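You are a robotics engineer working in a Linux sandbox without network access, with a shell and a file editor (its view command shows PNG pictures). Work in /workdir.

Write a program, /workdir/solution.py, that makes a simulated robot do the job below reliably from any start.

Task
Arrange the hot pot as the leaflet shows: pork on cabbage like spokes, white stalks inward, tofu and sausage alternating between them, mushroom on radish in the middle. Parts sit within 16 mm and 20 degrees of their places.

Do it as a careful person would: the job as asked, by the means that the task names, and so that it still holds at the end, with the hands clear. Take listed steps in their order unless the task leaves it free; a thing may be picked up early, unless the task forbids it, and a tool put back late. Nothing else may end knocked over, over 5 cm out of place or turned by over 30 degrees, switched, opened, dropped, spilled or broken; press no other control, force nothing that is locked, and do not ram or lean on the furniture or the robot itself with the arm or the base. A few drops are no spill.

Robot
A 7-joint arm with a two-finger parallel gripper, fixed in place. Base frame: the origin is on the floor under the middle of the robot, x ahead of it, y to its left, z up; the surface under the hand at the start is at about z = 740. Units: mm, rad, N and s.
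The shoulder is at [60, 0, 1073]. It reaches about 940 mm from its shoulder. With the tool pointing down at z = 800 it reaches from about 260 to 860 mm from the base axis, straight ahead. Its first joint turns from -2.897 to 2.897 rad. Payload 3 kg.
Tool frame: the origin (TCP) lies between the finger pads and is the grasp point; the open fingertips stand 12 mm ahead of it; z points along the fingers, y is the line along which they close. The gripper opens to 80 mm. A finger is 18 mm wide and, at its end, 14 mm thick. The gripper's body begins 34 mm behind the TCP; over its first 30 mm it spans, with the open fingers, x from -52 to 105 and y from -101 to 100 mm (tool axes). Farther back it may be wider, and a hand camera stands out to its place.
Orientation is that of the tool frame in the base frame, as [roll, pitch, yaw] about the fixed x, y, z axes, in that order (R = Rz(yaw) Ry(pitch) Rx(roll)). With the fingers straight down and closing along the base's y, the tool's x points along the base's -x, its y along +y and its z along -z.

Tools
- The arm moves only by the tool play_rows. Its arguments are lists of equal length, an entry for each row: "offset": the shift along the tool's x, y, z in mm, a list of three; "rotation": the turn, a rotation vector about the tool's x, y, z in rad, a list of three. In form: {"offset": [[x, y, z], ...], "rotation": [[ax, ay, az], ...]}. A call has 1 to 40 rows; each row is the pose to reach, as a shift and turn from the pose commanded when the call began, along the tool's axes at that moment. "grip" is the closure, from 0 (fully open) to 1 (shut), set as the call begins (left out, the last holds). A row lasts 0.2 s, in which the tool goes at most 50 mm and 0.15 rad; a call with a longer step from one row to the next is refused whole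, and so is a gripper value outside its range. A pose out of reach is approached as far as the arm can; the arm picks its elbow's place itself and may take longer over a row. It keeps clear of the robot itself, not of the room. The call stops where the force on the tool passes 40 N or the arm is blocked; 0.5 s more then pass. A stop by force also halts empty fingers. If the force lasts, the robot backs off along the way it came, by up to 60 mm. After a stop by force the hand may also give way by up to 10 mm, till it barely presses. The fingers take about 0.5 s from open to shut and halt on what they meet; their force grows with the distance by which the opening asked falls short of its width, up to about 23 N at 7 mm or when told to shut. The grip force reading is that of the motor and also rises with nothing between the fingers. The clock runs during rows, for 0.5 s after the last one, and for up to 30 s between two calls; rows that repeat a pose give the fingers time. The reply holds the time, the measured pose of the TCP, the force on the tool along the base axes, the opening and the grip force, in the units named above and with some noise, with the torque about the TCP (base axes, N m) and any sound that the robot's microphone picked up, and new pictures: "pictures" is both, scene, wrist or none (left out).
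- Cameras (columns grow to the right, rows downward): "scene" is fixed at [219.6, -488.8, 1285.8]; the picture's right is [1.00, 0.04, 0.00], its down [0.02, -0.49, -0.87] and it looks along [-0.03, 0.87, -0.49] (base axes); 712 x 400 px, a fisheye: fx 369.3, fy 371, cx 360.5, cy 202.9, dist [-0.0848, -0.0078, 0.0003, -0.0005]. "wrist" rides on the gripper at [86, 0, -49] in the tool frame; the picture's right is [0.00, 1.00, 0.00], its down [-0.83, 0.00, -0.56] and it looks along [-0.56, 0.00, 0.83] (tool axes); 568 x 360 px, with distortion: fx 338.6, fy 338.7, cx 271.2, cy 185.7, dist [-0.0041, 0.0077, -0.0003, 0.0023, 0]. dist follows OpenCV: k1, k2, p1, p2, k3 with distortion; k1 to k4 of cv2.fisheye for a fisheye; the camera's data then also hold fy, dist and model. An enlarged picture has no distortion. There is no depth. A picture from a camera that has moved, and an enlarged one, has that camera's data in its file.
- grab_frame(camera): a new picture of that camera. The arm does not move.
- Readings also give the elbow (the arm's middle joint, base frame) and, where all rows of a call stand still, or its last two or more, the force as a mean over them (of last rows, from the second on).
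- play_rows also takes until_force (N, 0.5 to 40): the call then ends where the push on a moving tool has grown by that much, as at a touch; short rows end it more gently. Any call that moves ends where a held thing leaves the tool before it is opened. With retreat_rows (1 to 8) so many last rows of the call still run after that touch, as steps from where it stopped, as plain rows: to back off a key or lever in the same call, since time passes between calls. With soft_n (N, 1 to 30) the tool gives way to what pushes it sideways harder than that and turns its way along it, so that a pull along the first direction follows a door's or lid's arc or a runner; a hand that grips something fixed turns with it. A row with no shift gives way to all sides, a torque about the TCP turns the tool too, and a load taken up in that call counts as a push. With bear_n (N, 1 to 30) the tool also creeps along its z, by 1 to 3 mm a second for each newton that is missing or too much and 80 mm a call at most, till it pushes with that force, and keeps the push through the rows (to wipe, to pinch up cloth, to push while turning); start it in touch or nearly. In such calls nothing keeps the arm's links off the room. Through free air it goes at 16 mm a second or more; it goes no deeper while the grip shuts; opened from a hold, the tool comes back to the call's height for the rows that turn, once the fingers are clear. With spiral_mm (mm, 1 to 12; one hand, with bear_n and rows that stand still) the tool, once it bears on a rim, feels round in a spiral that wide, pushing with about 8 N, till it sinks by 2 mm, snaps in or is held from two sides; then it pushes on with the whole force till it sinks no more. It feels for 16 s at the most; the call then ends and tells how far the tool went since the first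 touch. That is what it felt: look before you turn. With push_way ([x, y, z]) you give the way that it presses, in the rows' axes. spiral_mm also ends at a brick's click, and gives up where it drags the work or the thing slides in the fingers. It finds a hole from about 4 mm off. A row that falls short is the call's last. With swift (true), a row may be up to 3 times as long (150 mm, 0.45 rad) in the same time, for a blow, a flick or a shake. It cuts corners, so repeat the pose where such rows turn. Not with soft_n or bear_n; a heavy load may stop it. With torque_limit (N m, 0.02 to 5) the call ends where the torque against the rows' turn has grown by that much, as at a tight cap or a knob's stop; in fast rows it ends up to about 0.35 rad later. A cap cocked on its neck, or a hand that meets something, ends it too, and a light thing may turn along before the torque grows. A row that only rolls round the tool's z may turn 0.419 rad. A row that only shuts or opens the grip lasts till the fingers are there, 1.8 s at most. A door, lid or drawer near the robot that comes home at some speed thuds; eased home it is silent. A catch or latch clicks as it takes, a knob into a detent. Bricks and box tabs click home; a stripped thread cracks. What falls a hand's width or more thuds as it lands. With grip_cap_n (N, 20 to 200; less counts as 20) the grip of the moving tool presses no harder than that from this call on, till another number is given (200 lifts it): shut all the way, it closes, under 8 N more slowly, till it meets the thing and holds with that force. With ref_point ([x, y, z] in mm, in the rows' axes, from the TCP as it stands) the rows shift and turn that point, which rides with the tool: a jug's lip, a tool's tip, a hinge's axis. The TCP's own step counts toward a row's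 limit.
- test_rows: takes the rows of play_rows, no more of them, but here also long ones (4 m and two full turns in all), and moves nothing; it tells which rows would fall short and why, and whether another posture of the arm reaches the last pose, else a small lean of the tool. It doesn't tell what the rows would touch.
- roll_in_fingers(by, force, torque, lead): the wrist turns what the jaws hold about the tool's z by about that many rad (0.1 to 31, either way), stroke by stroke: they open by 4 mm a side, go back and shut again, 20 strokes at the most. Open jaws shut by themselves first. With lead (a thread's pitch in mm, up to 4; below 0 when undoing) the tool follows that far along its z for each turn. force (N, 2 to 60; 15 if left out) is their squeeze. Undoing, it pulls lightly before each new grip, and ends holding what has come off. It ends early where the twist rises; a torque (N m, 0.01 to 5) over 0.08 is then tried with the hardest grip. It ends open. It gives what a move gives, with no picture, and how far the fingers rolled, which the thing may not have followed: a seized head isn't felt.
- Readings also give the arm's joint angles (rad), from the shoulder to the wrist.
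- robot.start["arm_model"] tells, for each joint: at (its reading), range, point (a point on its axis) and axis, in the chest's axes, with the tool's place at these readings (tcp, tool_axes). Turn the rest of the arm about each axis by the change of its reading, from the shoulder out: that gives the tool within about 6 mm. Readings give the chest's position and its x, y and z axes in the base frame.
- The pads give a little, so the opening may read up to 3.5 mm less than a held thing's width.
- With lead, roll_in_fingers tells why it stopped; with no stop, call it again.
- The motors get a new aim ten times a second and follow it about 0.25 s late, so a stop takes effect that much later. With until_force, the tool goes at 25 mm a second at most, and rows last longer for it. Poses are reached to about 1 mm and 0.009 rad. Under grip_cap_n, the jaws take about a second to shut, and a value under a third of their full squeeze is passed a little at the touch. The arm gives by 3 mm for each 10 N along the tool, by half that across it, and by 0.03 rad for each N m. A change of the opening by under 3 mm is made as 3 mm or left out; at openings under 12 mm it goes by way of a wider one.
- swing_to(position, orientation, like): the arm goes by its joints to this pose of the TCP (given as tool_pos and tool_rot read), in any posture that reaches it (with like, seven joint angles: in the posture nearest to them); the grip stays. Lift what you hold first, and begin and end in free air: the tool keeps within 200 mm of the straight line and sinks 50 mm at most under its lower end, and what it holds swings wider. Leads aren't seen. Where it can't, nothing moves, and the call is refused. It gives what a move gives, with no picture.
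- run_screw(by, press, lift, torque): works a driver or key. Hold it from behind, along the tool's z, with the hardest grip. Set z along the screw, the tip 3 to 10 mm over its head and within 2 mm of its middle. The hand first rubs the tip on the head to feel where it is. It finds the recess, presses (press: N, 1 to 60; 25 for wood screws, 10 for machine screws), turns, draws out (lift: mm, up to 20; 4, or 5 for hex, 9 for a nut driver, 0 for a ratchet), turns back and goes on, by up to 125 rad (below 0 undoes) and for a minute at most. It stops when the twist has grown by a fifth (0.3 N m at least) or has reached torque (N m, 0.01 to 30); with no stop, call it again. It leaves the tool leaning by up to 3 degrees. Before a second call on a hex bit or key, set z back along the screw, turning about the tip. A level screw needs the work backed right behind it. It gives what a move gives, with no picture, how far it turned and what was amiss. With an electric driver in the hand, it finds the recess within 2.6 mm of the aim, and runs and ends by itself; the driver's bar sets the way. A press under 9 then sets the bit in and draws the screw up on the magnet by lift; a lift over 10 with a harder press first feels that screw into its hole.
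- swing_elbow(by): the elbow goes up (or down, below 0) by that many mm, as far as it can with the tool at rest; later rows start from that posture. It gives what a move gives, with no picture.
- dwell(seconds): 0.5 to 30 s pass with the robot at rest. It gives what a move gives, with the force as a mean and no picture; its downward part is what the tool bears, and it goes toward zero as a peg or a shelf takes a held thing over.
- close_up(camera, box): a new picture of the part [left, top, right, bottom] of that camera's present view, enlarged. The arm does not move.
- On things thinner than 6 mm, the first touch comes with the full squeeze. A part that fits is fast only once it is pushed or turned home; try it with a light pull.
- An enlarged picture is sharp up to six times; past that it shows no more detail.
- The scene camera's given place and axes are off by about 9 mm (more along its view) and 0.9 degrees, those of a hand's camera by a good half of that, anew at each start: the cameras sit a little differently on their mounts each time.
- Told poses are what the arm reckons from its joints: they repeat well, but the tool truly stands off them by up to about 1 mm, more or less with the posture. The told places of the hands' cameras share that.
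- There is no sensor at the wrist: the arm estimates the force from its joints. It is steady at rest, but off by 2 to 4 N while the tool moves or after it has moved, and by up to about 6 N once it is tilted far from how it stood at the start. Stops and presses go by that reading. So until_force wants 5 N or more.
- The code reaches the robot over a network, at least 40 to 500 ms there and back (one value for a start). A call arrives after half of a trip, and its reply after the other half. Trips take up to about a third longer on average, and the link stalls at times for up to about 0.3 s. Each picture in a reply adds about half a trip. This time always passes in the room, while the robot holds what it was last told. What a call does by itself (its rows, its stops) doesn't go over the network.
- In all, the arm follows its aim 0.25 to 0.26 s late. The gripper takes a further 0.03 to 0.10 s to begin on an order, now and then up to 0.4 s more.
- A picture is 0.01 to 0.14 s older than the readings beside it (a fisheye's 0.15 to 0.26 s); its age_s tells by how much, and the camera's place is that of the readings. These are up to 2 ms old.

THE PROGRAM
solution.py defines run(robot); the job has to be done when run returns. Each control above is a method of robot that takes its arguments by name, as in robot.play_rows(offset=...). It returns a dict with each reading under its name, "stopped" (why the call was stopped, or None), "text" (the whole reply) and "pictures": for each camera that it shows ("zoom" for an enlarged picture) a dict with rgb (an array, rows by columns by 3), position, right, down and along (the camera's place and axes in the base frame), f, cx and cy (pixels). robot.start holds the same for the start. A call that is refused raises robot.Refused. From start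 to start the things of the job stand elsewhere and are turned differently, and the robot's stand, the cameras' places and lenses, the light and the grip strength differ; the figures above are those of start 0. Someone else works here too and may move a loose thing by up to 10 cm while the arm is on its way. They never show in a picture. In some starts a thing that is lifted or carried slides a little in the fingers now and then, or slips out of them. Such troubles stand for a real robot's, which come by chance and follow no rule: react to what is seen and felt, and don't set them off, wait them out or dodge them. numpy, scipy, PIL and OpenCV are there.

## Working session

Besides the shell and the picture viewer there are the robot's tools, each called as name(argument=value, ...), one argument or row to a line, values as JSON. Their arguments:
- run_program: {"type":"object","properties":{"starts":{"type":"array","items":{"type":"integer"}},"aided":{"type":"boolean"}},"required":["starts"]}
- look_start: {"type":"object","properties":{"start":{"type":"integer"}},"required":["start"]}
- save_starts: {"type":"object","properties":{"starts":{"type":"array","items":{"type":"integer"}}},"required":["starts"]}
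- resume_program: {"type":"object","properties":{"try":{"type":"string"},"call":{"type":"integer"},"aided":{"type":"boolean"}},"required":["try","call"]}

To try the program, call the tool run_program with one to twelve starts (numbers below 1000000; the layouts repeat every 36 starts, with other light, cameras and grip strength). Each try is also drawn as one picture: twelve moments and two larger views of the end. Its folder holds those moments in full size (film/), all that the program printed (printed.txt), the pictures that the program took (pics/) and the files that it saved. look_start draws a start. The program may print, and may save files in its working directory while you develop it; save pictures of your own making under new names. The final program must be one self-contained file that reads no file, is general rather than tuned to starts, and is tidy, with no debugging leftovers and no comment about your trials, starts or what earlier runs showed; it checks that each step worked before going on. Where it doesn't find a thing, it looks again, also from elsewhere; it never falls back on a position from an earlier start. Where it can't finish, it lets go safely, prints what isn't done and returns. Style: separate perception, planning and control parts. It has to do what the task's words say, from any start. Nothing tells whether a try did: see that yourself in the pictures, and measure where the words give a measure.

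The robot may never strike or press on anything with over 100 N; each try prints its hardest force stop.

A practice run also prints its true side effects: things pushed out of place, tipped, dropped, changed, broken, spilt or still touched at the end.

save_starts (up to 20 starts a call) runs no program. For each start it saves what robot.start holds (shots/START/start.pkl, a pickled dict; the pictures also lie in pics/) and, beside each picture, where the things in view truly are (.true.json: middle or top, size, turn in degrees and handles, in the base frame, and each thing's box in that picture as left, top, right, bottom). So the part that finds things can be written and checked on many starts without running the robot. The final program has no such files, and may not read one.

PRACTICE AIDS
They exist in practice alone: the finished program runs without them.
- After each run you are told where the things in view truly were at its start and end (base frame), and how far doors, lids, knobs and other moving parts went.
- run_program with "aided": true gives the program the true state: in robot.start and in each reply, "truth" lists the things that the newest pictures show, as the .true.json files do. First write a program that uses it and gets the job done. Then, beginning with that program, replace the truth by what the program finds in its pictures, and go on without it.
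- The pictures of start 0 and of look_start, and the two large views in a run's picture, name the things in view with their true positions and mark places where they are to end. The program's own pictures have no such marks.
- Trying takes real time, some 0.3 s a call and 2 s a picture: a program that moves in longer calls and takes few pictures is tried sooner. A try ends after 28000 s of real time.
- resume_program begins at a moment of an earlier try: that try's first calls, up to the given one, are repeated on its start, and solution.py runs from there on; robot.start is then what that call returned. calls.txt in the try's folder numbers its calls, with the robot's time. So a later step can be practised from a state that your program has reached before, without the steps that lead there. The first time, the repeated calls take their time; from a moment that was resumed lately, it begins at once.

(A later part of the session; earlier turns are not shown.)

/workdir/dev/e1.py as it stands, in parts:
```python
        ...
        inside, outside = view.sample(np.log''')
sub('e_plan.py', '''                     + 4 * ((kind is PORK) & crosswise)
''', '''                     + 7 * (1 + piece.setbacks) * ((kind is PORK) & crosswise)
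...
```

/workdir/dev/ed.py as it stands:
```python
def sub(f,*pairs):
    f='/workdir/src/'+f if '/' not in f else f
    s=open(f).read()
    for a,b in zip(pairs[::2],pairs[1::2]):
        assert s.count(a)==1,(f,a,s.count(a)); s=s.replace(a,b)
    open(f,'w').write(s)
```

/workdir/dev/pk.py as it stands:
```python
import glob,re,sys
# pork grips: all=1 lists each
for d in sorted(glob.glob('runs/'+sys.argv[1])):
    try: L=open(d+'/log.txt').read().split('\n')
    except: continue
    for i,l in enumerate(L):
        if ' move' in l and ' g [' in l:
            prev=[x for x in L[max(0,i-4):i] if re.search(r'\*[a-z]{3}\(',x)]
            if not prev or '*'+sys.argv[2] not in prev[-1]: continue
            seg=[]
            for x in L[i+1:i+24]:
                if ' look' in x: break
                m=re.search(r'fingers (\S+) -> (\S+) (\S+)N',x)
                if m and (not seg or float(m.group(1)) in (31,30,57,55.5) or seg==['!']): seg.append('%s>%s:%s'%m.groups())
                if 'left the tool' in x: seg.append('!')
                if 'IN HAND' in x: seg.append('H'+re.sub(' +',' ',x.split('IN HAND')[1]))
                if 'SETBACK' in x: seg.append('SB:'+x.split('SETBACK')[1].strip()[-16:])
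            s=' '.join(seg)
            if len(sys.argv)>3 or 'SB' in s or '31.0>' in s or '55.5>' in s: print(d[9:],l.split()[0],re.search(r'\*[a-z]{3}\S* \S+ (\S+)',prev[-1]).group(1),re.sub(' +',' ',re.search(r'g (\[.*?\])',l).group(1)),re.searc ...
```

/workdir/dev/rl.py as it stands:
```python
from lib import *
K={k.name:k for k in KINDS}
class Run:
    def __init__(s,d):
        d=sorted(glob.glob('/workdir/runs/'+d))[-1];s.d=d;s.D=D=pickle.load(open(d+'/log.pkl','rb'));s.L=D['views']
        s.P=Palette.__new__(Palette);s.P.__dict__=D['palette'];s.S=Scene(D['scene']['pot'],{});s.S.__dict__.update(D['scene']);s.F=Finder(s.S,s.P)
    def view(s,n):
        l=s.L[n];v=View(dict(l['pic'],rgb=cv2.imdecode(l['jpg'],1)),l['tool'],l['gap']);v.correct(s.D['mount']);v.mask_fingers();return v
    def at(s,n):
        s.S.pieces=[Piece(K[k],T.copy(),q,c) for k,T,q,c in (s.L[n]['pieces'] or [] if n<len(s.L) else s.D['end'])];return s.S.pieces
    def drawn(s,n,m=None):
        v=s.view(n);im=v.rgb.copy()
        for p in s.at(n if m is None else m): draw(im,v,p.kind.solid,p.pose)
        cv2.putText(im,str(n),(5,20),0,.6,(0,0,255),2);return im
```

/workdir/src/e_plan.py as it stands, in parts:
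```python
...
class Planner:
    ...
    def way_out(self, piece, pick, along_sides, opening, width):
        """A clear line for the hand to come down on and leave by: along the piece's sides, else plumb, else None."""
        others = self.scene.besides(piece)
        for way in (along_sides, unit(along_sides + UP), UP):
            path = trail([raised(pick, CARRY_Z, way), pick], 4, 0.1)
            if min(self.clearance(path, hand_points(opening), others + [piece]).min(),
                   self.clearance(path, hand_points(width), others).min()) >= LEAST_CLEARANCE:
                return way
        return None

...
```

run_program(
  starts=[144,399,588,225,624,903,576,720,792,435,795,336],
  aided=true,
)

```text
start 144: the program ran to its end; ended at 1105 s after 643 calls; force stops 0; side effects: none; picture: runs/043_start144/film.png
truly, at the start (base frame, mm): shallow pot middle [607.0, -99.0, 765.0], turned -90.0 degrees; cabbage stack middle [444.0, 361.0, 755.0], turned 7.0 degrees; pork slice middle [431.0, -374.0, 758.0], turned 25.0 degrees; tofu cube middle [625.0, -350.0, 764.0], turned -84.0 degrees; cabbage stack middle [447.0, 224.0, 760.0], turned 171.0 degrees; pork slice middle [466.0, -432.0, 758.0], turned 4.0 degrees; tofu cube middle [628.0, -424.0, 764.0], turned -85.0 degrees; cabbage stack middle [489.0, 157.0, 760.0], turned 1.0 degrees; pork slice middle [487.0, -521.0, 758.0], turned 93.0 degrees; tofu cube middle [588.0, -515.0, 764.0], turned -7.0 degrees; cabbage stack middle [536.0, 313.0, 760.0], turned 80.0 degrees; pork slice middle [566.0, -354.0, 758.0], turned 94.0 degrees; blood sausage slice middle [779.0, -418.0, 750.0], turned -78.0 degrees; cabbage stack middle [593.0, 240.0, 760.0], turned 4.0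 degrees; pork slice middle [559.0, -427.0, 758.0], turned 5.0 degrees; blood sausage slice middle [791.0, -484.0, 750.0], turned 28.0 degrees
truly, at the end (base frame, mm): shallow pot middle [607.0, -99.0, 765.0], turned -90.0 degrees; cabbage stack middle [680.0, -56.0, 754.0], turned 31.0 degrees; pork slice middle [534.0, -57.0, 768.0], turned 147.0 degrees; tofu cube middle [657.0, -14.0, 758.0], turned -121.0 degrees; cabbage stack middle [532.0, -56.0, 754.0], turned 150.0 degrees; pork slice middle [680.0, -141.0, 768.0], turned -32.0 degrees; tofu cube middle [506.0, -99.0, 758.0], turned 0.0 degrees; cabbage stack middle [529.0, -144.0, 754.0], turned -151.0 degrees; pork slice middle [608.0, -183.0, 768.0], turned -97.0 degrees; tofu cube middle [656.0, -187.0, 758.0], turned 30.0 degrees; cabbage stack middle [607.0, -14.0, 754.0], turned 90.0 degrees; pork slice middle [605.0, -15.0, 768.0], turned 87.0 degrees; blood sausage slice middle [554.0, -7.0, 756.0], turned -70.0 degrees; cabbage stack middle [681.0, -143.0, 754.0], turned -30.0 degrees; pork slice middle [680.0, -57.0, 768.0], turned 29.0 degrees; blood sausage slice middle [715.0, -99.0, 756.0], turned -120.0 degrees
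Trying again: the cabbage has slipped out.
Trying again: the cabbage has slipped out.
The hot pot is arranged.

start 399: the program ran to its end; ended at 1443 s after 743 calls; force stops 0; side effects: none; picture: runs/043_start399/film.png
truly, at the start (base frame, mm): shallow pot middle [452.0, -89.0, 765.0], turned -90.0 degrees; cabbage stack middle [321.0, 362.0, 760.0], turned 20.0 degrees; pork slice middle [276.0, -327.0, 754.0], turned -51.0 degrees; tofu cube middle [292.0, -571.0, 756.0], turned 85.0 degrees; cabbage stack middle [345.0, 260.0, 760.0], turned -27.0 degrees; pork slice middle [298.0, -423.0, 758.0], turned 52.0 degrees; tofu cube middle [510.0, -401.0, 764.0], turned -171.0 degrees; cabbage stack middle [329.0, 176.0, 760.0], turned -6.0 degrees; pork slice middle [392.0, -526.0, 758.0], turned -137.0 degrees; tofu cube middle [565.0, -556.0, 759.0], turned 163.0 degrees; cabbage stack middle [436.0, 353.0, 760.0], turned -47.0 degrees; pork slice middle [430.0, -348.0, 758.0], turned 1.0 degrees; blood sausage slice middle [650.0, -457.0, 750.0], turned -103.0 degrees; cabbage stack middle [443.0, 244.0, 760.0], turned -4.0 degrees; pork slice middle [426.0, -411.0, 758.0], turned -7.0 degrees; blood sausage slice middle [626.0, -517.0, 750.0], turned 149.0 degrees
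truly, at the end (base frame, mm): shallow pot middle [452.0, -89.0, 765.0], turned -90.0 degrees; cabbage stack middle [452.0, -7.0, 754.0], turned 90.0 degrees; pork slice middle [378.0, -131.0, 768.0], turned -153.0 degrees; tofu cube middle [504.0, -179.0, 758.0], turned -60.0 degrees; cabbage stack middle [378.0, -46.0, 754.0], turned 152.0 degrees; pork slice middle [379.0, -48.0, 768.0], turned 148.0 degrees; tofu cube middle [502.0, -4.0, 758.0], turned -120.0 degrees; cabbage stack middle [375.0, -134.0, 754.0], turned -151.0 degrees; pork slice middle [448.0, -175.0, 768.0], turned -91.0 degrees; tofu cube middle [342.0, -87.0, 758.0], turned 87.0 degrees; cabbage stack middle [526.0, -47.0, 754.0], turned 31.0 degrees; pork slice middle [451.0, -6.0, 768.0], turned 88.0 degrees; blood sausage slice middle [550.0, -91.0, 756.0], turned -31.0 degrees; cabbage stack middle [525.0, -133.0, 754.0], turned -27.0 degrees; pork slice middle [524.0, -48.0, 768.0], turned 31.0 degrees; blood sausage slice middle [403.0, -3.0, 756.0], turned -161.0 degrees
Trying again: the pork has slipped out.
Trying again: the pork has slipped out.
The hot pot is arranged.

start 588: the program ran to its end; ended at 1444 s after 768 calls; force stops 0; side effects: none; picture: runs/043_start588/film.png
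truly, at the start (base frame, mm): shallow pot middle [497.0, 215.0, 765.0], turned -47.0 degrees; cabbage stack middle [117.0, 458.0, 760.0], turned 136.0 degrees; pork slice middle [627.0, -52.0, 758.0], turned -63.0 degrees; tofu cube middle [705.0, 71.0, 764.0], turned -42.0 degrees; cabbage stack middle [59.0, 405.0, 756.0], turned -24.0 degrees; pork slice middle [608.0, -140.0, 755.0], turned 71.0 degrees; tofu cube middle [839.0, -90.0, 759.0], turned 3.0 degrees; cabbage stack middle [250.0, 310.0, 760.0], turned -153.0 degrees; pork slice middle [694.0, -191.0, 758.0], turned -154.0 degrees; tofu cube middle [810.0, -33.0, 764.0], turned -47.0 degrees; cabbage stack middle [175.0, 496.0, 760.0], turned -54.0 degrees; pork slice middle [656.0, 23.0, 758.0], turned 46.0 degrees; blood sausage slice middle [885.0, 117.0, 750.0], turned -115.0 degrees; cabbage stack middle [260.0, 455.0, 760.0], turned 44.0 degrees; pork slice middle [742.0, -1.0, 758.0], turned -172.0 degrees; blood sausage slice middle [801.0, 63.0, 762.0], turned -46.0 degrees
truly, at the end (base frame, mm): shallow pot middle [497.0, 215.0, 765.0], turned -47.0 degrees; cabbage stack middle [522.0, 295.0, 754.0], turned 78.0 degrees; pork slice middle [440.0, 277.0, 768.0], turned 127.0 degrees; tofu cube middle [473.0, 311.0, 758.0], turned -77.0 degrees; cabbage stack middle [438.0, 277.0, 754.0], turned 135.0 degrees; pork slice middle [475.0, 135.0, 768.0], turned -107.0 degrees; tofu cube middle [599.0, 183.0, 758.0], turned 163.0 degrees; cabbage stack middle [473.0, 134.0, 754.0], turned -107.0 degrees; pork slice middle [577.0, 235.0, 768.0], turned 12.0 degrees; tofu cube middle [423.0, 147.0, 758.0], turned -136.0 degrees; cabbage stack middle [418.0, 194.0, 754.0], turned -166.0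 degrees; pork slice middle [554.0, 153.0, 768.0], turned -48.0 degrees; blood sausage slice middle [522.0, 117.0, 756.0], turned 85.0 degrees; cabbage stack middle [578.0, 235.0, 754.0], turned 18.0 degrees; pork slice middle [520.0, 297.0, 768.0], turned 72.0 degrees; blood sausage slice middle [403.0, 243.0, 756.0], turned 87.0 degrees
Trying again: a piece of sausage has moved.
Trying again: the fingers closed on no pork.
Trying again: the fingers closed on no pork.
The hot pot is arranged.

start 225: the program ran to its end; ended at 1421 s after 753 calls; force stops 0; side effects: none; picture: runs/043_start225/film.png
truly, at the start (base frame, mm): shallow pot middle [452.0, 259.0, 765.0], turned -45.0 degrees; cabbage stack middle [55.0, 462.0, 760.0], turned -176.0 degrees; pork slice middle [507.0, -32.0, 756.0], turned -12.0 degrees; tofu cube middle [670.0, 107.0, 764.0], turned -42.0 degrees; cabbage stack middle [147.0, 413.0, 760.0], turned 41.0 degrees; pork slice middle [602.0, -76.0, 758.0], turned 34.0 degrees; tofu cube middle [722.0, 54.0, 764.0], turned -43.0 degrees; cabbage stack middle [159.0, 339.0, 760.0], turned -140.0 degrees; pork slice middle [648.0, -186.0, 754.0], turned 111.0 degrees; tofu cube middle [693.0, -117.0, 764.0], turned 29.0 degrees; cabbage stack middle [145.0, 604.0, 755.0], turned -110.0 degrees; pork slice middle [583.0, 35.0, 758.0], turned 88.0 degrees; blood sausage slice middle [839.0, 118.0, 750.0], turned 156.0 degrees; cabbage stack middle [225.0, 491.0, 760.0], turned 44.0 degrees; pork slice middle [673.0, 6.0, 758.0], turned 47.0 degrees; blood sausage slice middle [737.0, 208.0, 750.0], turned 91.0 degrees
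truly, at the end (base frame, mm): shallow pot middle [452.0, 259.0, 765.0], turned -45.0 degrees; cabbage stack middle [475.0, 343.0, 754.0], turned 76.0 degrees; pork slice middle [431.0, 177.0, 768.0], turned -107.0 degrees; tofu cube middle [426.0, 356.0, 758.0], turned -165.0 degrees; cabbage stack middle [372.0, 238.0, 754.0], turned -161.0 degrees; pork slice middle [375.0, 236.0, 768.0], turned -167.0 degrees; tofu cube middle [382.0, 190.0, 758.0], turned -135.0 degrees; cabbage stack middle [431.0, 176.0, 754.0], turned -104.0 degrees; pork slice middle [513.0, 200.0, 768.0], turned -45.0 degrees; tofu cube middle [549.0, 234.0, 758.0], turned -15.0 degrees; cabbage stack middle [393.0, 319.0, 754.0], turned 135.0 degrees; pork slice middle [393.0, 318.0, 768.0], turned 134.0 degrees; blood sausage slice middle [523.0, 329.0, 756.0], turned -121.0 degrees; cabbage stack middle [536.0, 281.0, 754.0], turned 19.0 degrees; pork slice middle [475.0, 341.0, 768.0], turned 74.0 degrees; blood sausage slice middle [477.0, 163.0, 756.0], turned 47.0 degrees
Trying again: the sausage has slipped out.
Trying again: a piece of pork has moved.
Trying again: a piece of pork has moved.
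The hot pot is arranged.

start 624: the program ran to its end; ended at 1017 s after 587 calls; force stops 0; side effects: none; picture: runs/043_start624/film.png
truly, at the start (base frame, mm): shallow pot middle [497.0, 215.0, 765.0], turned -47.0 degrees; cabbage stack middle [117.0, 458.0, 760.0], turned 136.0 degrees; pork slice middle [627.0, -52.0, 758.0], turned -62.0 degrees; tofu cube middle [705.0, 71.0, 764.0], turned -42.0 degrees; cabbage stack middle [59.0, 405.0, 756.0], turned -24.0 degrees; pork slice middle [608.0, -140.0, 755.0], turned 71.0 degrees; tofu cube middle [839.0, -90.0, 759.0], turned 3.0 degrees; cabbage stack middle [250.0, 310.0, 760.0], turned -153.0 degrees; pork slice middle [694.0, -191.0, 758.0], turned -154.0 degrees; tofu cube middle [810.0, -33.0, 764.0], turned -47.0 degrees; cabbage stack middle [175.0, 496.0, 760.0], turned -54.0 degrees; pork slice middle [656.0, 23.0, 758.0], turned 46.0 degrees; blood sausage slice middle [885.0, 117.0, 750.0], turned -115.0 degrees; cabbage stack middle [260.0, 455.0, 760.0], turned 44.0 degrees; pork slice middle [742.0, -1.0, 758.0], turned -172.0 degrees; blood sausage slice middle [801.0, 63.0, 762.0], turned -46.0 degrees
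truly, at the end (base frame, mm): shallow pot middle [497.0, 215.0, 765.0], turned -47.0 degrees; cabbage stack middle [522.0, 298.0, 754.0], turned 73.0 degrees; pork slice middle [522.0, 296.0, 768.0], turned 72.0 degrees; tofu cube middle [473.0, 312.0, 758.0], turned -77.0 degrees; cabbage stack middle [438.0, 277.0, 754.0], turned 134.0 degrees; pork slice middle [554.0, 155.0, 768.0], turned -48.0 degrees; tofu cube middle [602.0, 183.0, 758.0], turned 162.0 degrees; cabbage stack middle [472.0, 132.0, 754.0], turned -106.0 degrees; pork slice middle [473.0, 134.0, 768.0], turned -108.0 degrees; tofu cube middle [424.0, 145.0, 758.0], turned 44.0 degrees; cabbage stack middle [414.0, 195.0, 754.0], turned -166.0 degrees; pork slice middle [438.0, 276.0, 768.0], turned 133.0 degrees; blood sausage slice middle [521.0, 118.0, 756.0], turned 109.0 degrees; cabbage stack middle [580.0, 235.0, 754.0], turned 13.0 degrees; pork slice middle [415.0, 194.0, 768.0], turned -168.0 degrees; blood sausage slice middle [569.0, 282.0, 756.0], turned 94.0 degrees
The hot pot is arranged.

start 903: the program ran to its end; ended at 1478 s after 693 calls; force stops 0; side effects: none; picture: runs/043_start903/film.png
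truly, at the start (base frame, mm): shallow pot middle [452.0, -89.0, 765.0], turned -90.0 degrees; cabbage stack middle [321.0, 362.0, 760.0], turned 20.0 degrees; pork slice middle [276.0, -327.0, 754.0], turned -51.0 degrees; tofu cube middle [292.0, -571.0, 756.0], turned 85.0 degrees; cabbage stack middle [345.0, 260.0, 760.0], turned -27.0 degrees; pork slice middle [298.0, -423.0, 758.0], turned 52.0 degrees; tofu cube middle [510.0, -401.0, 764.0], turned -171.0 degrees; cabbage stack middle [329.0, 176.0, 760.0], turned -6.0 degrees; pork slice middle [392.0, -526.0, 758.0], turned -137.0 degrees; tofu cube middle [565.0, -556.0, 759.0], turned 163.0 degrees; cabbage stack middle [436.0, 353.0, 760.0], turned -47.0 degrees; pork slice middle [430.0, -348.0, 758.0], turned 1.0 degrees; blood sausage slice middle [650.0, -457.0, 750.0], turned -103.0 degrees; cabbage stack middle [443.0, 244.0, 760.0], turned -4.0 degrees; pork slice middle [426.0, -411.0, 758.0], turned -7.0 degrees; blood sausage slice middle [626.0, -517.0, 750.0], turned 149.0 degrees
truly, at the end (base frame, mm): shallow pot middle [452.0, -89.0, 765.0], turned -90.0 degrees; cabbage stack middle [453.0, -4.0, 754.0], turned 90.0 degrees; pork slice middle [525.0, -131.0, 768.0], turned -32.0 degrees; tofu cube middle [508.0, -182.0, 758.0], turned -61.0 degrees; cabbage stack middle [379.0, -47.0, 754.0], turned 151.0 degrees; pork slice middle [379.0, -48.0, 768.0], turned 148.0 degrees; tofu cube middle [504.0, -3.0, 758.0], turned -30.0 degrees; cabbage stack middle [378.0, -132.0, 754.0], turned -149.0 degrees; pork slice middle [380.0, -131.0, 768.0], turned -151.0 degrees; tofu cube middle [344.0, -86.0, 758.0], turned 91.0 degrees; cabbage stack middle [526.0, -46.0, 754.0], turned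 30.0 degrees; pork slice middle [453.0, -5.0, 768.0], turned 89.0 degrees; blood sausage slice middle [401.0, -2.0, 756.0], turned 25.0 degrees; cabbage stack middle [526.0, -131.0, 754.0], turned -30.0 degrees; pork slice middle [525.0, -47.0, 768.0], turned 28.0 degrees; blood sausage slice middle [552.0, -89.0, 756.0], turned -113.0 degrees
The hot pot is arranged.

start 576: the program ran to its end; ended at 1315 s after 663 calls; force stops 0; side effects: none; picture: runs/043_start576/film.png
truly, at the start (base frame, mm): shallow pot middle [607.0, -99.0, 765.0], turned -90.0 degrees; cabbage stack middle [444.0, 361.0, 755.0], turned 7.0 degrees; pork slice middle [431.0, -374.0, 758.0], turned 25.0 degrees; tofu cube middle [625.0, -350.0, 764.0], turned -84.0 degrees; cabbage stack middle [447.0, 224.0, 760.0], turned 171.0 degrees; pork slice middle [466.0, -432.0, 758.0], turned 4.0 degrees; tofu cube middle [628.0, -424.0, 764.0], turned -85.0 degrees; cabbage stack middle [489.0, 157.0, 760.0], turned 1.0 degrees; pork slice middle [487.0, -521.0, 758.0], turned 93.0 degrees; tofu cube middle [588.0, -515.0, 764.0], turned -7.0 degrees; cabbage stack middle [536.0, 313.0, 760.0], turned 80.0 degrees; pork slice middle [566.0, -354.0, 758.0], turned 94.0 degrees; blood sausage slice middle [779.0, -418.0, 750.0], turned -78.0 degrees; cabbage stack middle [593.0, 240.0, 760.0], turned 4.0 degrees; pork slice middle [559.0, -427.0, 758.0], turned 5.0 degrees; blood sausage slice middle [791.0, -484.0, 750.0], turned 28.0 degrees
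truly, at the end (base frame, mm): shallow pot middle [607.0, -99.0, 765.0], turned -90.0 degrees; cabbage stack middle [608.0, -13.0, 754.0], turned 91.0 degrees; pork slice middle [607.0, -15.0, 768.0], turned 89.0 degrees; tofu cube middle [659.0, -13.0, 758.0], turned -121.0 degrees; cabbage stack middle [533.0, -142.0, 754.0], turned -151.0 degrees; pork slice middle [682.0, -58.0, 768.0], turned 29.0 degrees; tofu cube middle [508.0, -100.0, 758.0], turned 0.0 degrees; cabbage stack middle [683.0, -56.0, 754.0], turned 30.0 degrees; pork slice middle [535.0, -59.0, 768.0], turned 148.0 degrees; tofu cube middle [657.0, -187.0, 758.0], turned 30.0 degrees; cabbage stack middle [534.0, -56.0, 754.0], turned 150.0 degrees; pork slice middle [680.0, -142.0, 768.0], turned -27.0 degrees; blood sausage slice middle [555.0, -5.0, 756.0], turned -88.0 degrees; cabbage stack middle [682.0, -142.0, 754.0], turned -29.0 degrees; pork slice middle [536.0, -142.0, 768.0], turned -152.0 degrees; blood sausage slice middle [708.0, -100.0, 756.0], turned -5.0 degrees
Trying again: the fingers closed on no cabbage.
Trying again: the pork has slipped out.
Trying again: the pork has slipped out.
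The hot pot is arranged.

start 720: the program ran to its end; ended at 998 s after 584 calls; force stops 0; side effects: none; picture: runs/043_start720/film.png
truly, at the start (base frame, mm): shallow pot middle [607.0, -99.0, 765.0], turned -90.0 degrees; cabbage stack middle [443.0, 361.0, 755.0], turned 7.0 degrees; pork slice middle [431.0, -374.0, 758.0], turned 26.0 degrees; tofu cube middle [625.0, -350.0, 764.0], turned -84.0 degrees; cabbage stack middle [447.0, 224.0, 760.0], turned 171.0 degrees; pork slice middle [466.0, -432.0, 758.0], turned 4.0 degrees; tofu cube middle [629.0, -424.0, 764.0], turned -85.0 degrees; cabbage stack middle [489.0, 157.0, 760.0], turned 2.0 degrees; pork slice middle [487.0, -521.0, 758.0], turned 93.0 degrees; tofu cube middle [588.0, -515.0, 764.0], turned -6.0 degrees; cabbage stack middle [536.0, 314.0, 760.0], turned 80.0 degrees; pork slice middle [566.0, -354.0, 758.0], turned 94.0 degrees; blood sausage slice middle [779.0, -418.0, 750.0], turned -78.0 degrees; cabbage stack middle [593.0, 240.0, 760.0], turned 4.0 degrees; pork slice middle [560.0, -427.0, 758.0], turned 5.0 degrees; blood sausage slice middle [791.0, -484.0, 750.0], turned 28.0 degrees
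truly, at the end (base frame, mm): shallow pot middle [607.0, -99.0, 765.0], turned -90.0 degrees; cabbage stack middle [607.0, -14.0, 754.0], turned 91.0 degrees; pork slice middle [534.0, -58.0, 768.0], turned 149.0 degrees; tofu cube middle [657.0, -13.0, 758.0], turned -121.0 degrees; cabbage stack middle [533.0, -57.0, 754.0], turned 150.0 degrees; pork slice middle [679.0, -143.0, 768.0], turned -32.0 degrees; tofu cube middle [507.0, -99.0, 758.0], turned 0.0 degrees; cabbage stack middle [533.0, -141.0, 754.0], turned -150.0 degrees; pork slice middle [606.0, -183.0, 768.0], turned -97.0 degrees; tofu cube middle [656.0, -187.0, 758.0], turned 30.0 degrees; cabbage stack middle [682.0, -56.0, 754.0], turned 29.0 degrees; pork slice middle [607.0, -15.0, 768.0], turned 89.0 degrees; blood sausage slice middle [555.0, -13.0, 756.0], turned 9.0 degrees; cabbage stack middle [681.0, -143.0, 754.0], turned -29.0 degrees; pork slice middle [680.0, -57.0, 768.0], turned 28.0 degrees; blood sausage slice middle [706.0, -100.0, 756.0], turned 1.0 degrees
The hot pot is arranged.

start 792: the program ran to its end; ended at 1136 s after 626 calls; force stops 0; side effects: none; picture: runs/043_start792/film.png
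truly, at the start (base frame, mm): shallow pot middle [607.0, -99.0, 765.0], turned -90.0 degrees; cabbage stack middle [444.0, 361.0, 755.0], turned 7.0 degrees; pork slice middle [431.0, -374.0, 758.0], turned 25.0 degrees; tofu cube middle [625.0, -350.0, 764.0], turned -84.0 degrees; cabbage stack middle [447.0, 224.0, 760.0], turned 171.0 degrees; pork slice middle [466.0, -432.0, 758.0], turned 4.0 degrees; tofu cube middle [628.0, -424.0, 764.0], turned -85.0 degrees; cabbage stack middle [489.0, 157.0, 760.0], turned 1.0 degrees; pork slice middle [487.0, -521.0, 758.0], turned 93.0 degrees; tofu cube middle [588.0, -515.0, 764.0], turned -7.0 degrees; cabbage stack middle [536.0, 313.0, 760.0], turned 80.0 degrees; pork slice middle [566.0, -354.0, 758.0], turned 94.0 degrees; blood sausage slice middle [779.0, -418.0, 750.0], turned -78.0 degrees; cabbage stack middle [593.0, 240.0, 760.0], turned 4.0 degrees; pork slice middle [559.0, -427.0, 758.0], turned 5.0 degrees; blood sausage slice middle [791.0, -484.0, 750.0], turned 28.0 degrees
truly, at the end (base frame, mm): shallow pot middle [607.0, -99.0, 765.0], turned -90.0 degrees; cabbage stack middle [608.0, -17.0, 754.0], turned 91.0 degrees; pork slice middle [535.0, -60.0, 768.0], turned 149.0 degrees; tofu cube middle [658.0, -16.0, 758.0], turned -120.0 degrees; cabbage stack middle [533.0, -59.0, 754.0], turned 150.0 degrees; pork slice middle [682.0, -143.0, 768.0], turned -31.0 degrees; tofu cube middle [509.0, -101.0, 758.0], turned 0.0 degrees; cabbage stack middle [534.0, -145.0, 754.0], turned -147.0 degrees; pork slice middle [609.0, -186.0, 768.0], turned -97.0 degrees; tofu cube middle [658.0, -189.0, 758.0], turned 29.0 degrees; cabbage stack middle [682.0, -60.0, 754.0], turned 29.0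 degrees; pork slice middle [608.0, -18.0, 768.0], turned 88.0 degrees; blood sausage slice middle [556.0, -7.0, 756.0], turned -92.0 degrees; cabbage stack middle [683.0, -145.0, 754.0], turned -30.0 degrees; pork slice middle [681.0, -59.0, 768.0], turned 28.0 degrees; blood sausage slice middle [709.0, -102.0, 756.0], turned 8.0 degrees
Trying again: a piece of cabbage has moved.
Trying again: a piece of pork has moved.
The hot pot is arranged.

start 435: the program ran to its end; ended at 1382 s after 732 calls; force stops 0; side effects: none; picture: runs/043_start435/film.png
truly, at the start (base frame, mm): shallow pot middle [452.0, -89.0, 765.0], turned -90.0 degrees; cabbage stack middle [320.0, 362.0, 760.0], turned 20.0 degrees; pork slice middle [276.0, -327.0, 754.0], turned -50.0 degrees; tofu cube middle [292.0, -571.0, 756.0], turned 85.0 degrees; cabbage stack middle [345.0, 261.0, 760.0], turned -27.0 degrees; pork slice middle [298.0, -423.0, 758.0], turned 52.0 degrees; tofu cube middle [510.0, -401.0, 764.0], turned -171.0 degrees; cabbage stack middle [329.0, 176.0, 760.0], turned -6.0 degrees; pork slice middle [392.0, -526.0, 758.0], turned -136.0 degrees; tofu cube middle [565.0, -556.0, 759.0], turned 163.0 degrees; cabbage stack middle [436.0, 353.0, 760.0], turned -47.0 degrees; pork slice middle [430.0, -348.0, 758.0], turned 1.0 degrees; blood sausage slice middle [650.0, -457.0, 750.0], turned -103.0 degrees; cabbage stack middle [443.0, 244.0, 760.0], turned -4.0 degrees; pork slice middle [426.0, -411.0, 758.0], turned -7.0 degrees; blood sausage slice middle [626.0, -517.0, 750.0], turned 149.0 degrees
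truly, at the end (base frame, mm): shallow pot middle [452.0, -89.0, 765.0], turned -90.0 degrees; cabbage stack middle [526.0, -46.0, 754.0], turned 30.0 degrees; pork slice middle [524.0, -133.0, 768.0], turned -33.0 degrees; tofu cube middle [505.0, -182.0, 758.0], turned -58.0 degrees; cabbage stack middle [526.0, -132.0, 754.0], turned -29.0 degrees; pork slice middle [379.0, -45.0, 768.0], turned 149.0 degrees; tofu cube middle [504.0, -3.0, 758.0], turned -30.0 degrees; cabbage stack middle [375.0, -132.0, 754.0], turned -152.0 degrees; pork slice middle [379.0, -130.0, 768.0], turned -153.0 degrees; tofu cube middle [352.0, -87.0, 758.0], turned -3.0 degrees; cabbage stack middle [377.0, -44.0, 754.0], turned 149.0 degrees; pork slice middle [452.0, -4.0, 768.0], turned 88.0 degrees; blood sausage slice middle [403.0, -1.0, 756.0], turned 15.0 degrees; cabbage stack middle [453.0, -4.0, 754.0], turned 91.0 degrees; pork slice middle [526.0, -46.0, 768.0], turned 28.0 degrees; blood sausage slice middle [551.0, -90.0, 756.0], turned -139.0 degrees
Trying again: the cabbage has slipped out.
The hot pot is arranged.

start 795: the program ran to its end; ended at 1187 s after 706 calls; force stops 0; side effects: none; picture: runs/043_start795/film.png
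truly, at the start (base frame, mm): shallow pot middle [452.0, -89.0, 765.0], turned -90.0 degrees; cabbage stack middle [321.0, 362.0, 760.0], turned 20.0 degrees; pork slice middle [276.0, -327.0, 754.0], turned -51.0 degrees; tofu cube middle [292.0, -571.0, 756.0], turned 85.0 degrees; cabbage stack middle [345.0, 260.0, 760.0], turned -27.0 degrees; pork slice middle [298.0, -423.0, 758.0], turned 52.0 degrees; tofu cube middle [510.0, -401.0, 764.0], turned -171.0 degrees; cabbage stack middle [329.0, 176.0, 760.0], turned -6.0 degrees; tofu cube middle [565.0, -556.0, 759.0], turned 163.0 degrees; cabbage stack middle [436.0, 353.0, 760.0], turned -47.0 degrees; pork slice middle [430.0, -348.0, 758.0], turned 1.0 degrees; blood sausage slice middle [650.0, -457.0, 750.0], turned -103.0 degrees; cabbage stack middle [443.0, 244.0, 760.0], turned -4.0 degrees; pork slice middle [426.0, -411.0, 758.0], turned -7.0 degrees; blood sausage slice middle [626.0, -517.0, 750.0], turned 149.0 degrees; cabbage stack middle [455.0, 143.0, 760.0], turned -15.0 degrees
truly, at the end (base frame, mm): shallow pot middle [452.0, -89.0, 765.0], turned -90.0 degrees; cabbage stack middle [452.0, -3.0, 754.0], turned 90.0 degrees; pork slice middle [517.0, -127.0, 768.0], turned -32.0 degrees; tofu cube middle [507.0, -184.0, 758.0], turned -58.0 degrees; cabbage stack middle [378.0, -46.0, 754.0], turned 150.0 degrees; pork slice middle [380.0, -46.0, 768.0], turned 149.0 degrees; tofu cube middle [502.0, -3.0, 758.0], turned -120.0 degrees; cabbage stack middle [376.0, -133.0, 754.0], turned -149.0 degrees; pork slice middle [378.0, -132.0, 768.0], turned -151.0 degrees; tofu cube middle [351.0, -87.0, 758.0], turned -2.0 degrees; cabbage stack middle [526.0, -47.0, 754.0],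 turned 31.0 degrees; pork slice middle [451.0, -4.0, 768.0], turned 88.0 degrees; blood sausage slice middle [551.0, -90.0, 756.0], turned -131.0 degrees; cabbage stack middle [521.0, -130.0, 754.0], turned -28.0 degrees; pork slice middle [525.0, -48.0, 768.0], turned 28.0 degrees; blood sausage slice middle [402.0, -3.0, 756.0], turned -153.0 degrees
Trying again: the fingers closed on no radish.
The hot pot is arranged.

start 336: the program ran to its end; ended at 1124 s after 643 calls; force stops 0; side effects: none; picture: runs/043_start336/film.png
truly, at the start (base frame, mm): shallow pot middle [497.0, 215.0, 765.0], turned -47.0 degrees; cabbage stack middle [117.0, 458.0, 760.0], turned 136.0 degrees; pork slice middle [627.0, -52.0, 758.0], turned -63.0 degrees; tofu cube middle [705.0, 71.0, 764.0], turned -42.0 degrees; cabbage stack middle [59.0, 405.0, 756.0], turned -24.0 degrees; pork slice middle [608.0, -140.0, 755.0], turned 71.0 degrees; tofu cube middle [839.0, -90.0, 759.0], turned 3.0 degrees; cabbage stack middle [250.0, 310.0, 760.0], turned -153.0 degrees; pork slice middle [694.0, -191.0, 758.0], turned -154.0 degrees; tofu cube middle [810.0, -33.0, 764.0], turned -47.0 degrees; cabbage stack middle [175.0, 496.0, 760.0], turned -54.0 degrees; pork slice middle [656.0, 23.0, 758.0], turned 46.0 degrees; blood sausage slice middle [885.0, 117.0, 750.0], turned -115.0 degrees; cabbage stack middle [260.0, 455.0, 760.0], turned 44.0 degrees; pork slice middle [742.0, -1.0, 758.0], turned -172.0 degrees; blood sausage slice middle [801.0, 63.0, 762.0], turned -46.0 degrees
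truly, at the end (base frame, mm): shallow pot middle [497.0, 215.0, 765.0], turned -47.0 degrees; cabbage stack middle [522.0, 298.0, 754.0], turned 74.0 degrees; pork slice middle [523.0, 297.0, 768.0], turned 73.0 degrees; tofu cube middle [473.0, 316.0, 758.0], turned -76.0 degrees; cabbage stack middle [440.0, 278.0, 754.0], turned 136.0 degrees; pork slice middle [555.0, 156.0, 768.0], turned -48.0 degrees; tofu cube middle [602.0, 184.0, 758.0], turned 163.0 degrees; cabbage stack middle [473.0, 132.0, 754.0], turned -108.0 degrees; pork slice middle [475.0, 134.0, 768.0], turned -108.0 degrees; tofu cube middle [425.0, 149.0, 758.0], turned -137.0 degrees; cabbage stack middle [412.0, 195.0, 754.0], turned -167.0 degrees; pork slice middle [440.0, 278.0, 768.0], turned 134.0 degrees; blood sausage slice middle [521.0, 120.0, 756.0], turned 96.0 degrees; cabbage stack middle [581.0, 236.0, 754.0], turned 13.0 degrees; pork slice middle [416.0, 196.0, 768.0], turned -169.0 degrees; blood sausage slice middle [570.0, 285.0, 756.0], turned -51.0 degrees
The hot pot is arranged.
```

```bash
cd /workdir; export OMP_NUM_THREADS=1 OPENBLAS_NUM_THREADS=1; cat dev/last.py | head -20; python3 dev/last.py "043_*"; for r in 043_start588 043_start576 043_start795 037_start150; do echo == $r; grep -B7 -A3 "closed on no" runs/$r/log.txt | grep -v " down\|FILL" | sed 's/  */ /g' | cut -c1-170; done
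```

```text
# the program's own last picture of the pot in each run, rectified
from rl import *
ims=[]
for d in sorted(glob.glob('runs/'+sys.argv[1])):
    R=Run(d[5:]);v=R.view(len(R.L)-1);pts=plan_grid(R.S.pot,(-160,160),(-160,160),772,1.0)
    im=np.ascontiguousarray(v.sample(v.rgb,pts)[::-1]);cv2.putText(im,d.split('start')[1],(5,25),0,.8,(255,0,0),2);ims.append(im)
    print(d[9:],len(R.L))
sheet(ims,4)
start144 148
start225 173
start336 151
start399 163
start435 156
start576 152
start588 175
start624 134
start720 135
start792 146
start795 154
start903 150
== 043_start588
1015.1 STOPPED stopped in row 1: the held thing left the tool; the commanded pose is now the measured one [0.2, 0.3, 0.1]
1017.5 fingers 57.0 -> 56.6 0.3N
1018.6 fingers 67.9 -> 68.5 0.1N
1018.6 STOPPED stopped in row 1: the held thing left the tool; the commanded pose is now the measured one [-1.4, 0.0, -0.8]
1021.2 fingers 55.5 -> 55.5 0.1N
1022.0 fingers 67.9 -> 68.1 0.0N
1022.0 SETBACK take the fingers closed on no pork
1029.7 look [122, 123] *por(658,21,758 y46 t0 q0.76)d1
1040.8 look [124, 125] *por(628,-52,758 y-62 t0 q0.67)d0
--
1361.8 STOPPED stopped in row 1: the held thing left the tool; the commanded pose is now the measured one [-0.4, 0.0, 0.0]
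1364.1 fingers 57.0 -> 57.0 0.2N
1364.9 fingers 67.9 -> 68.1 0.0N
1364.9 STOPPED stopped in row 1: the held thing left the tool; the commanded pose is now the measured one [-0.2, 0.1, -0.1]
1367.2 fingers 55.5 -> 55.9 0.1N
1367.9 fingers 67.9 -> 68.1 0.1N
1367.9 SETBACK take the fingers closed on no pork
1375.5 look [165, 166] *por(656,22,758 y45 t0 q0.64)d1
1385.7 look [167, 168] *por(657,21,758 y46 t0 q0.60)d1
== 043_start576
 181.3 look [21, 22] *cab(608,-186,754 y-92 t0 q1.07)d2
 194.1 look [23, 24] *cab(491,157,760 y2 t0 q1.05)d2
 194.1 move g [ 9. -0. 7.] op 58 lean 0/0 tw 2.0/0.0 to [ 532.3 -142.5 755. ] r 468
 213.4 fingers 35.6 -> 36.1 0.1N
 214.7 fingers 48.5 -> 48.1 0.1N
 214.7 SETBACK take the fingers closed on no cabbage
 225.6 look [26, 27] *cab(555,173,760 y2 t0 q1.01)d66
 236.1 look [28, 29] *cab(447,225,760 y172 t0 q1.06)d0
== 043_start795
 42.0 bearings [-2. -2.7 4.3] [-0.3 -0.3 0.1] [451.3 -89.4] -90.2 cab(322,362,760 y19 t0 q1.06) cab(445,244,760 y-3 t0 q1.05) cab(347,260,760 y-28 t0 q1.04) cab(438,352,7
 75.8 look [11, 12] *rad(625,238,749 y-21 t0 q0.86)d0
 75.8 move g [0. 0. 6.] op 72 lean 0/0 tw -1.6/-1.6 to [451.3 -89.4 756. ] r 613
 90.2 fingers 51.5 -> 52.1 0.0N
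 91.0 fingers 62.5 -> 61.9 0.1N
 91.0 SETBACK take the fingers closed on no radish
 99.2 look [14, 15] +rad(704,243,749 y51 t0 q0.82) -rad(625,238,749 y-21 t0 q0.86)
 109.8 look [16, 17] *rad(704,243,749 y-13 t0 q0.76)d0
== 037_start150
 206.8 look [24, 25] *cab(450,-327,754 y-88 t0 q0.98)d3
 218.7 look [26, 27] *cab(455,56,760 y4 t0 q0.93)d2
 218.7 move g [0. 0. 7.] op 58 lean 0/0 tw 2.3/0.5 to [ 374.9 -285.1 755. ] r 399
 233.2 fingers 34.5 -> 34.1 0.0N
 234.4 fingers 48.5 -> 48.2 0.1N
 234.4 SETBACK take the fingers closed on no cabbage
 245.8 look [29, 30] +cab(518,89,760 y9 t0 q0.83) -cab(455,56,760 y4 t0 q0.93)
 257.4 look [31, 32] *cab(518,88,760 y12 t0 q1.03)d0
```

View /workdir/dev/m.png

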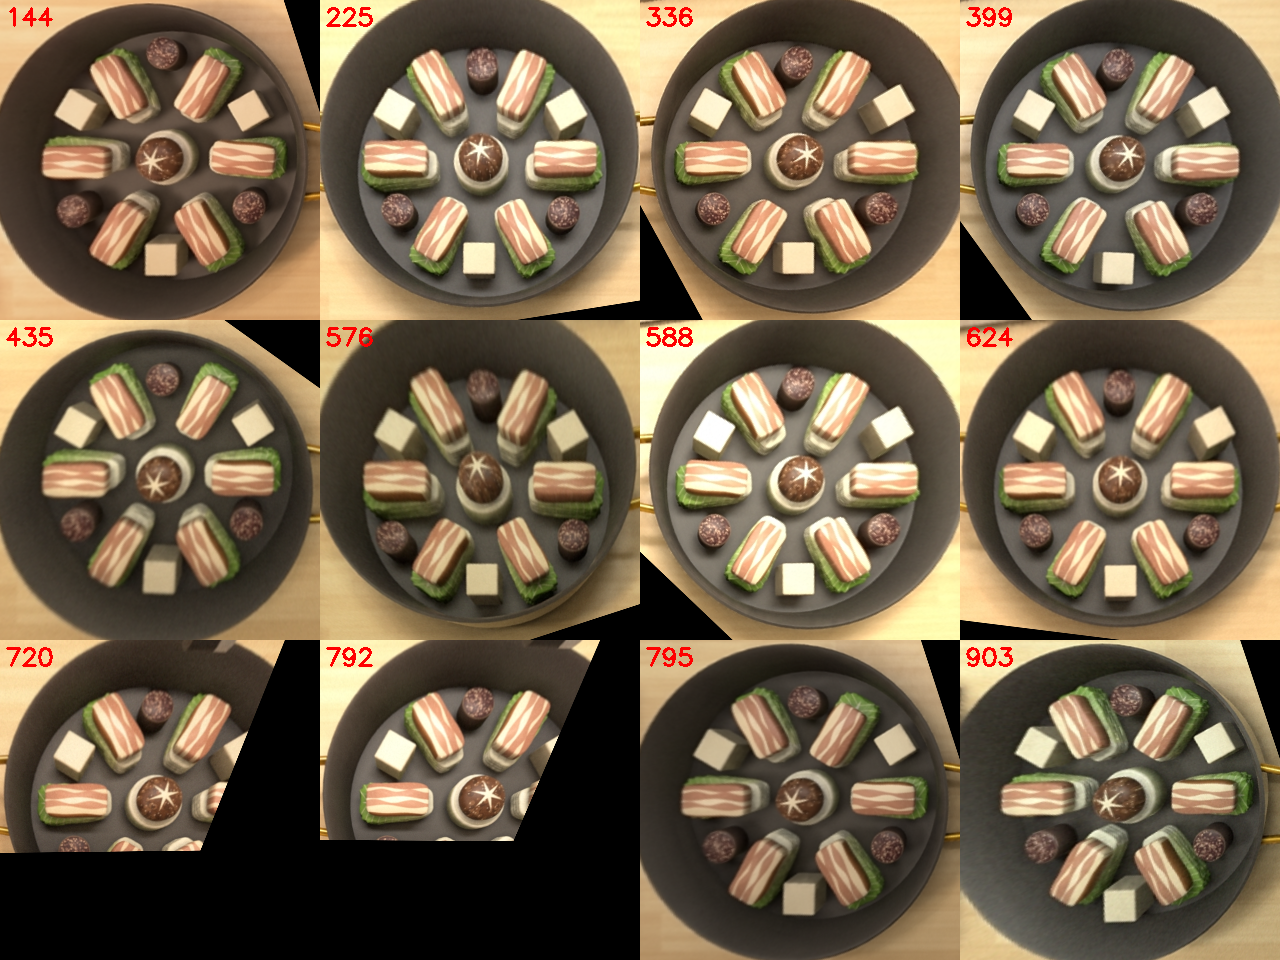

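```bash
cd /workdir; awk '($1>=990&&$1<=1030)||($1>=1325&&$1<=1425)' runs/043_start588/log.txt | sed 's/  */ /g; s/; the commanded.*one//' | cut -c1-150; python3 dev/pk.py "043_start588" por 1 | cut -c1-150; grep -c "57.0 -> 5[67]\.[0-9] 0\.[0-4]N" runs/0{35,36,37,43}_*/log.txt | grep -v ":0"
```

```text
 991.8 look [117, 118] *mus(496,214,775 y102 t8 q0.90)d2
 991.8 FILL pork at 180 degrees try 0 call 499 cpu 308
1002.3 look [119, 120] *por(657,22,758 y48 t0 q0.71)d0
1002.3 move g [0. 4. 9.] op 70 lean 0/1 tw -1.6/-0.7 to [439.4 275.8 769.4] r 595
1015.1 down [-1. 0.1 -0.5] F [-0.1, 0.4, 1.5] grip 70.3 0.1 q3 -0.6
1015.1 STOPPED stopped in row 1: the held thing left the tool [0.2, 0.3, 0.1]
1017.5 fingers 57.0 -> 56.6 0.3N
1018.6 fingers 67.9 -> 68.5 0.1N
1018.6 STOPPED stopped in row 1: the held thing left the tool [-1.4, 0.0, -0.8]
1021.2 fingers 55.5 -> 55.5 0.1N
1022.0 fingers 67.9 -> 68.1 0.0N
1022.0 SETBACK take the fingers closed on no pork
1029.7 look [122, 123] *por(658,21,758 y46 t0 q0.76)d1
1029.7 FILL pork at 180 degrees try 1 call 524 cpu 319
1325.1 down [ 0.5 0.5 -0.5] F [-0.5, 1.4, -0.7] grip 57.4 1.4 q3 0.5
1325.9 fingers 67.9 -> 68.1 0.1N
1333.8 look [160, 161] *por(474,135,768 y-107 t0 q0.72)d3
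1338.0 elbow [1.168, -0.236, -0.672, 2.251, -0.166, 1.084, -0.651]
1341.6 FILL pork at 0 degrees try 0 call 707 cpu 376
1348.9 look [162, 163] *por(657,22,758 y45 t0 q0.61)d1
1348.9 move g [0. 0. 9.] op 77 lean 0/1 tw 1.5/-0.3 to [554.7 152.6 769.4] r 598
1361.8 down [-0.2 -0.2 0.1] F [-0.1, 0.1, -0.1] grip 77.0 0.1 q3 -0.3
1361.8 STOPPED stopped in row 1: the held thing left the tool [-0.4, 0.0, 0.0]
1364.1 fingers 57.0 -> 57.0 0.2N
1364.9 fingers 67.9 -> 68.1 0.0N
1364.9 STOPPED stopped in row 1: the held thing left the tool [-0.2, 0.1, -0.1]
1367.2 fingers 55.5 -> 55.9 0.1N
1367.9 fingers 67.9 -> 68.1 0.1N
1367.9 SETBACK take the fingers closed on no pork
1375.5 look [165, 166] *por(656,22,758 y45 t0 q0.64)d1
1375.5 FILL pork at 0 degrees try 1 call 732 cpu 387
1385.7 look [167, 168] *por(657,21,758 y46 t0 q0.60)d1
1385.7 move g [-0. -0.6 9.4] op 77 lean 15/13 tw 1.5/-0.3 to [554.5 153.5 769.6] r 598
1400.0 down [ 0.5 0.3 -0.1] F [-1.1, 1.3, 0.2] grip 77.0 0.0 q3 -0.3
1400.0 STOPPED stopped in row 1: the held thing left the tool [-1.7, 2.3, 0.0]
1401.8 fingers 57.0 -> 57.0 1.3N
1412.3 down [ 0.1 -0.4 0.2] F [-1.6, 1.1, -1.4] grip 57.0 1.4 q3 -0.2
1413.2 fingers 67.9 -> 68.1 0.1N
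1421.0 look [171, 172] *por(554,153,768 y-46 t0 q0.63)d2
start588 1002.3 t0 [0. 4. 9.] 0/1 ! 57.0>56.6:0.3 ! 55.5>55.5:0.1 SB:losed on no pork
start588 1040.8 t0 [0. 0. 9.] 0/1 ! 57.0>56.6:1.3
start588 1091.3 t0 [0. 0. 9.] 0/1 ! 57.0>57.4:1.3
start588 1134.0 t0 [0. 0. 9.] 0/1 ! 57.0>57.0:1.7
start588 1200.6 t0 [0. 0. 9.] 0/0 ! 57.0>57.4:2.0
start588 1247.4 t0 [0. 0. 9.] 0/0 ! 57.0>56.6:1.3
start588 1297.4 t17 [ 0.3 -0. 7.7] 10/3 ! 57.0>57.4:1.0
start588 1348.9 t0 [0. 0. 9.] 0/1 ! 57.0>57.0:0.2 ! 55.5>55.9:0.1 SB:losed on no pork
start588 1385.7 t0 [-0. -0.6 9.4] 15/13 ! 57.0>57.0:1.3
runs/037_start154/log.txt:1
runs/043_start588/log.txt:2
```

```bash
cd /workdir/dev; python3 - <<'E'
from ed import *
sub('e_plan.py','''"""A clear line for the hand to come down on and leave by: along the piece's sides, else plumb, else None."""''','''"""A clear line for the hand to come down on and leave by, along the piece's sides or steeper, or None."""''')
E
cd ..; dev/build.sh final; awk 'length>120' solution.py | wc -l; grep -n "truth\|open(\|pickle\|_l(" solution.py | head; cp solution.py dev/final_v1.py
```

```text
2030 solution.py
0
```

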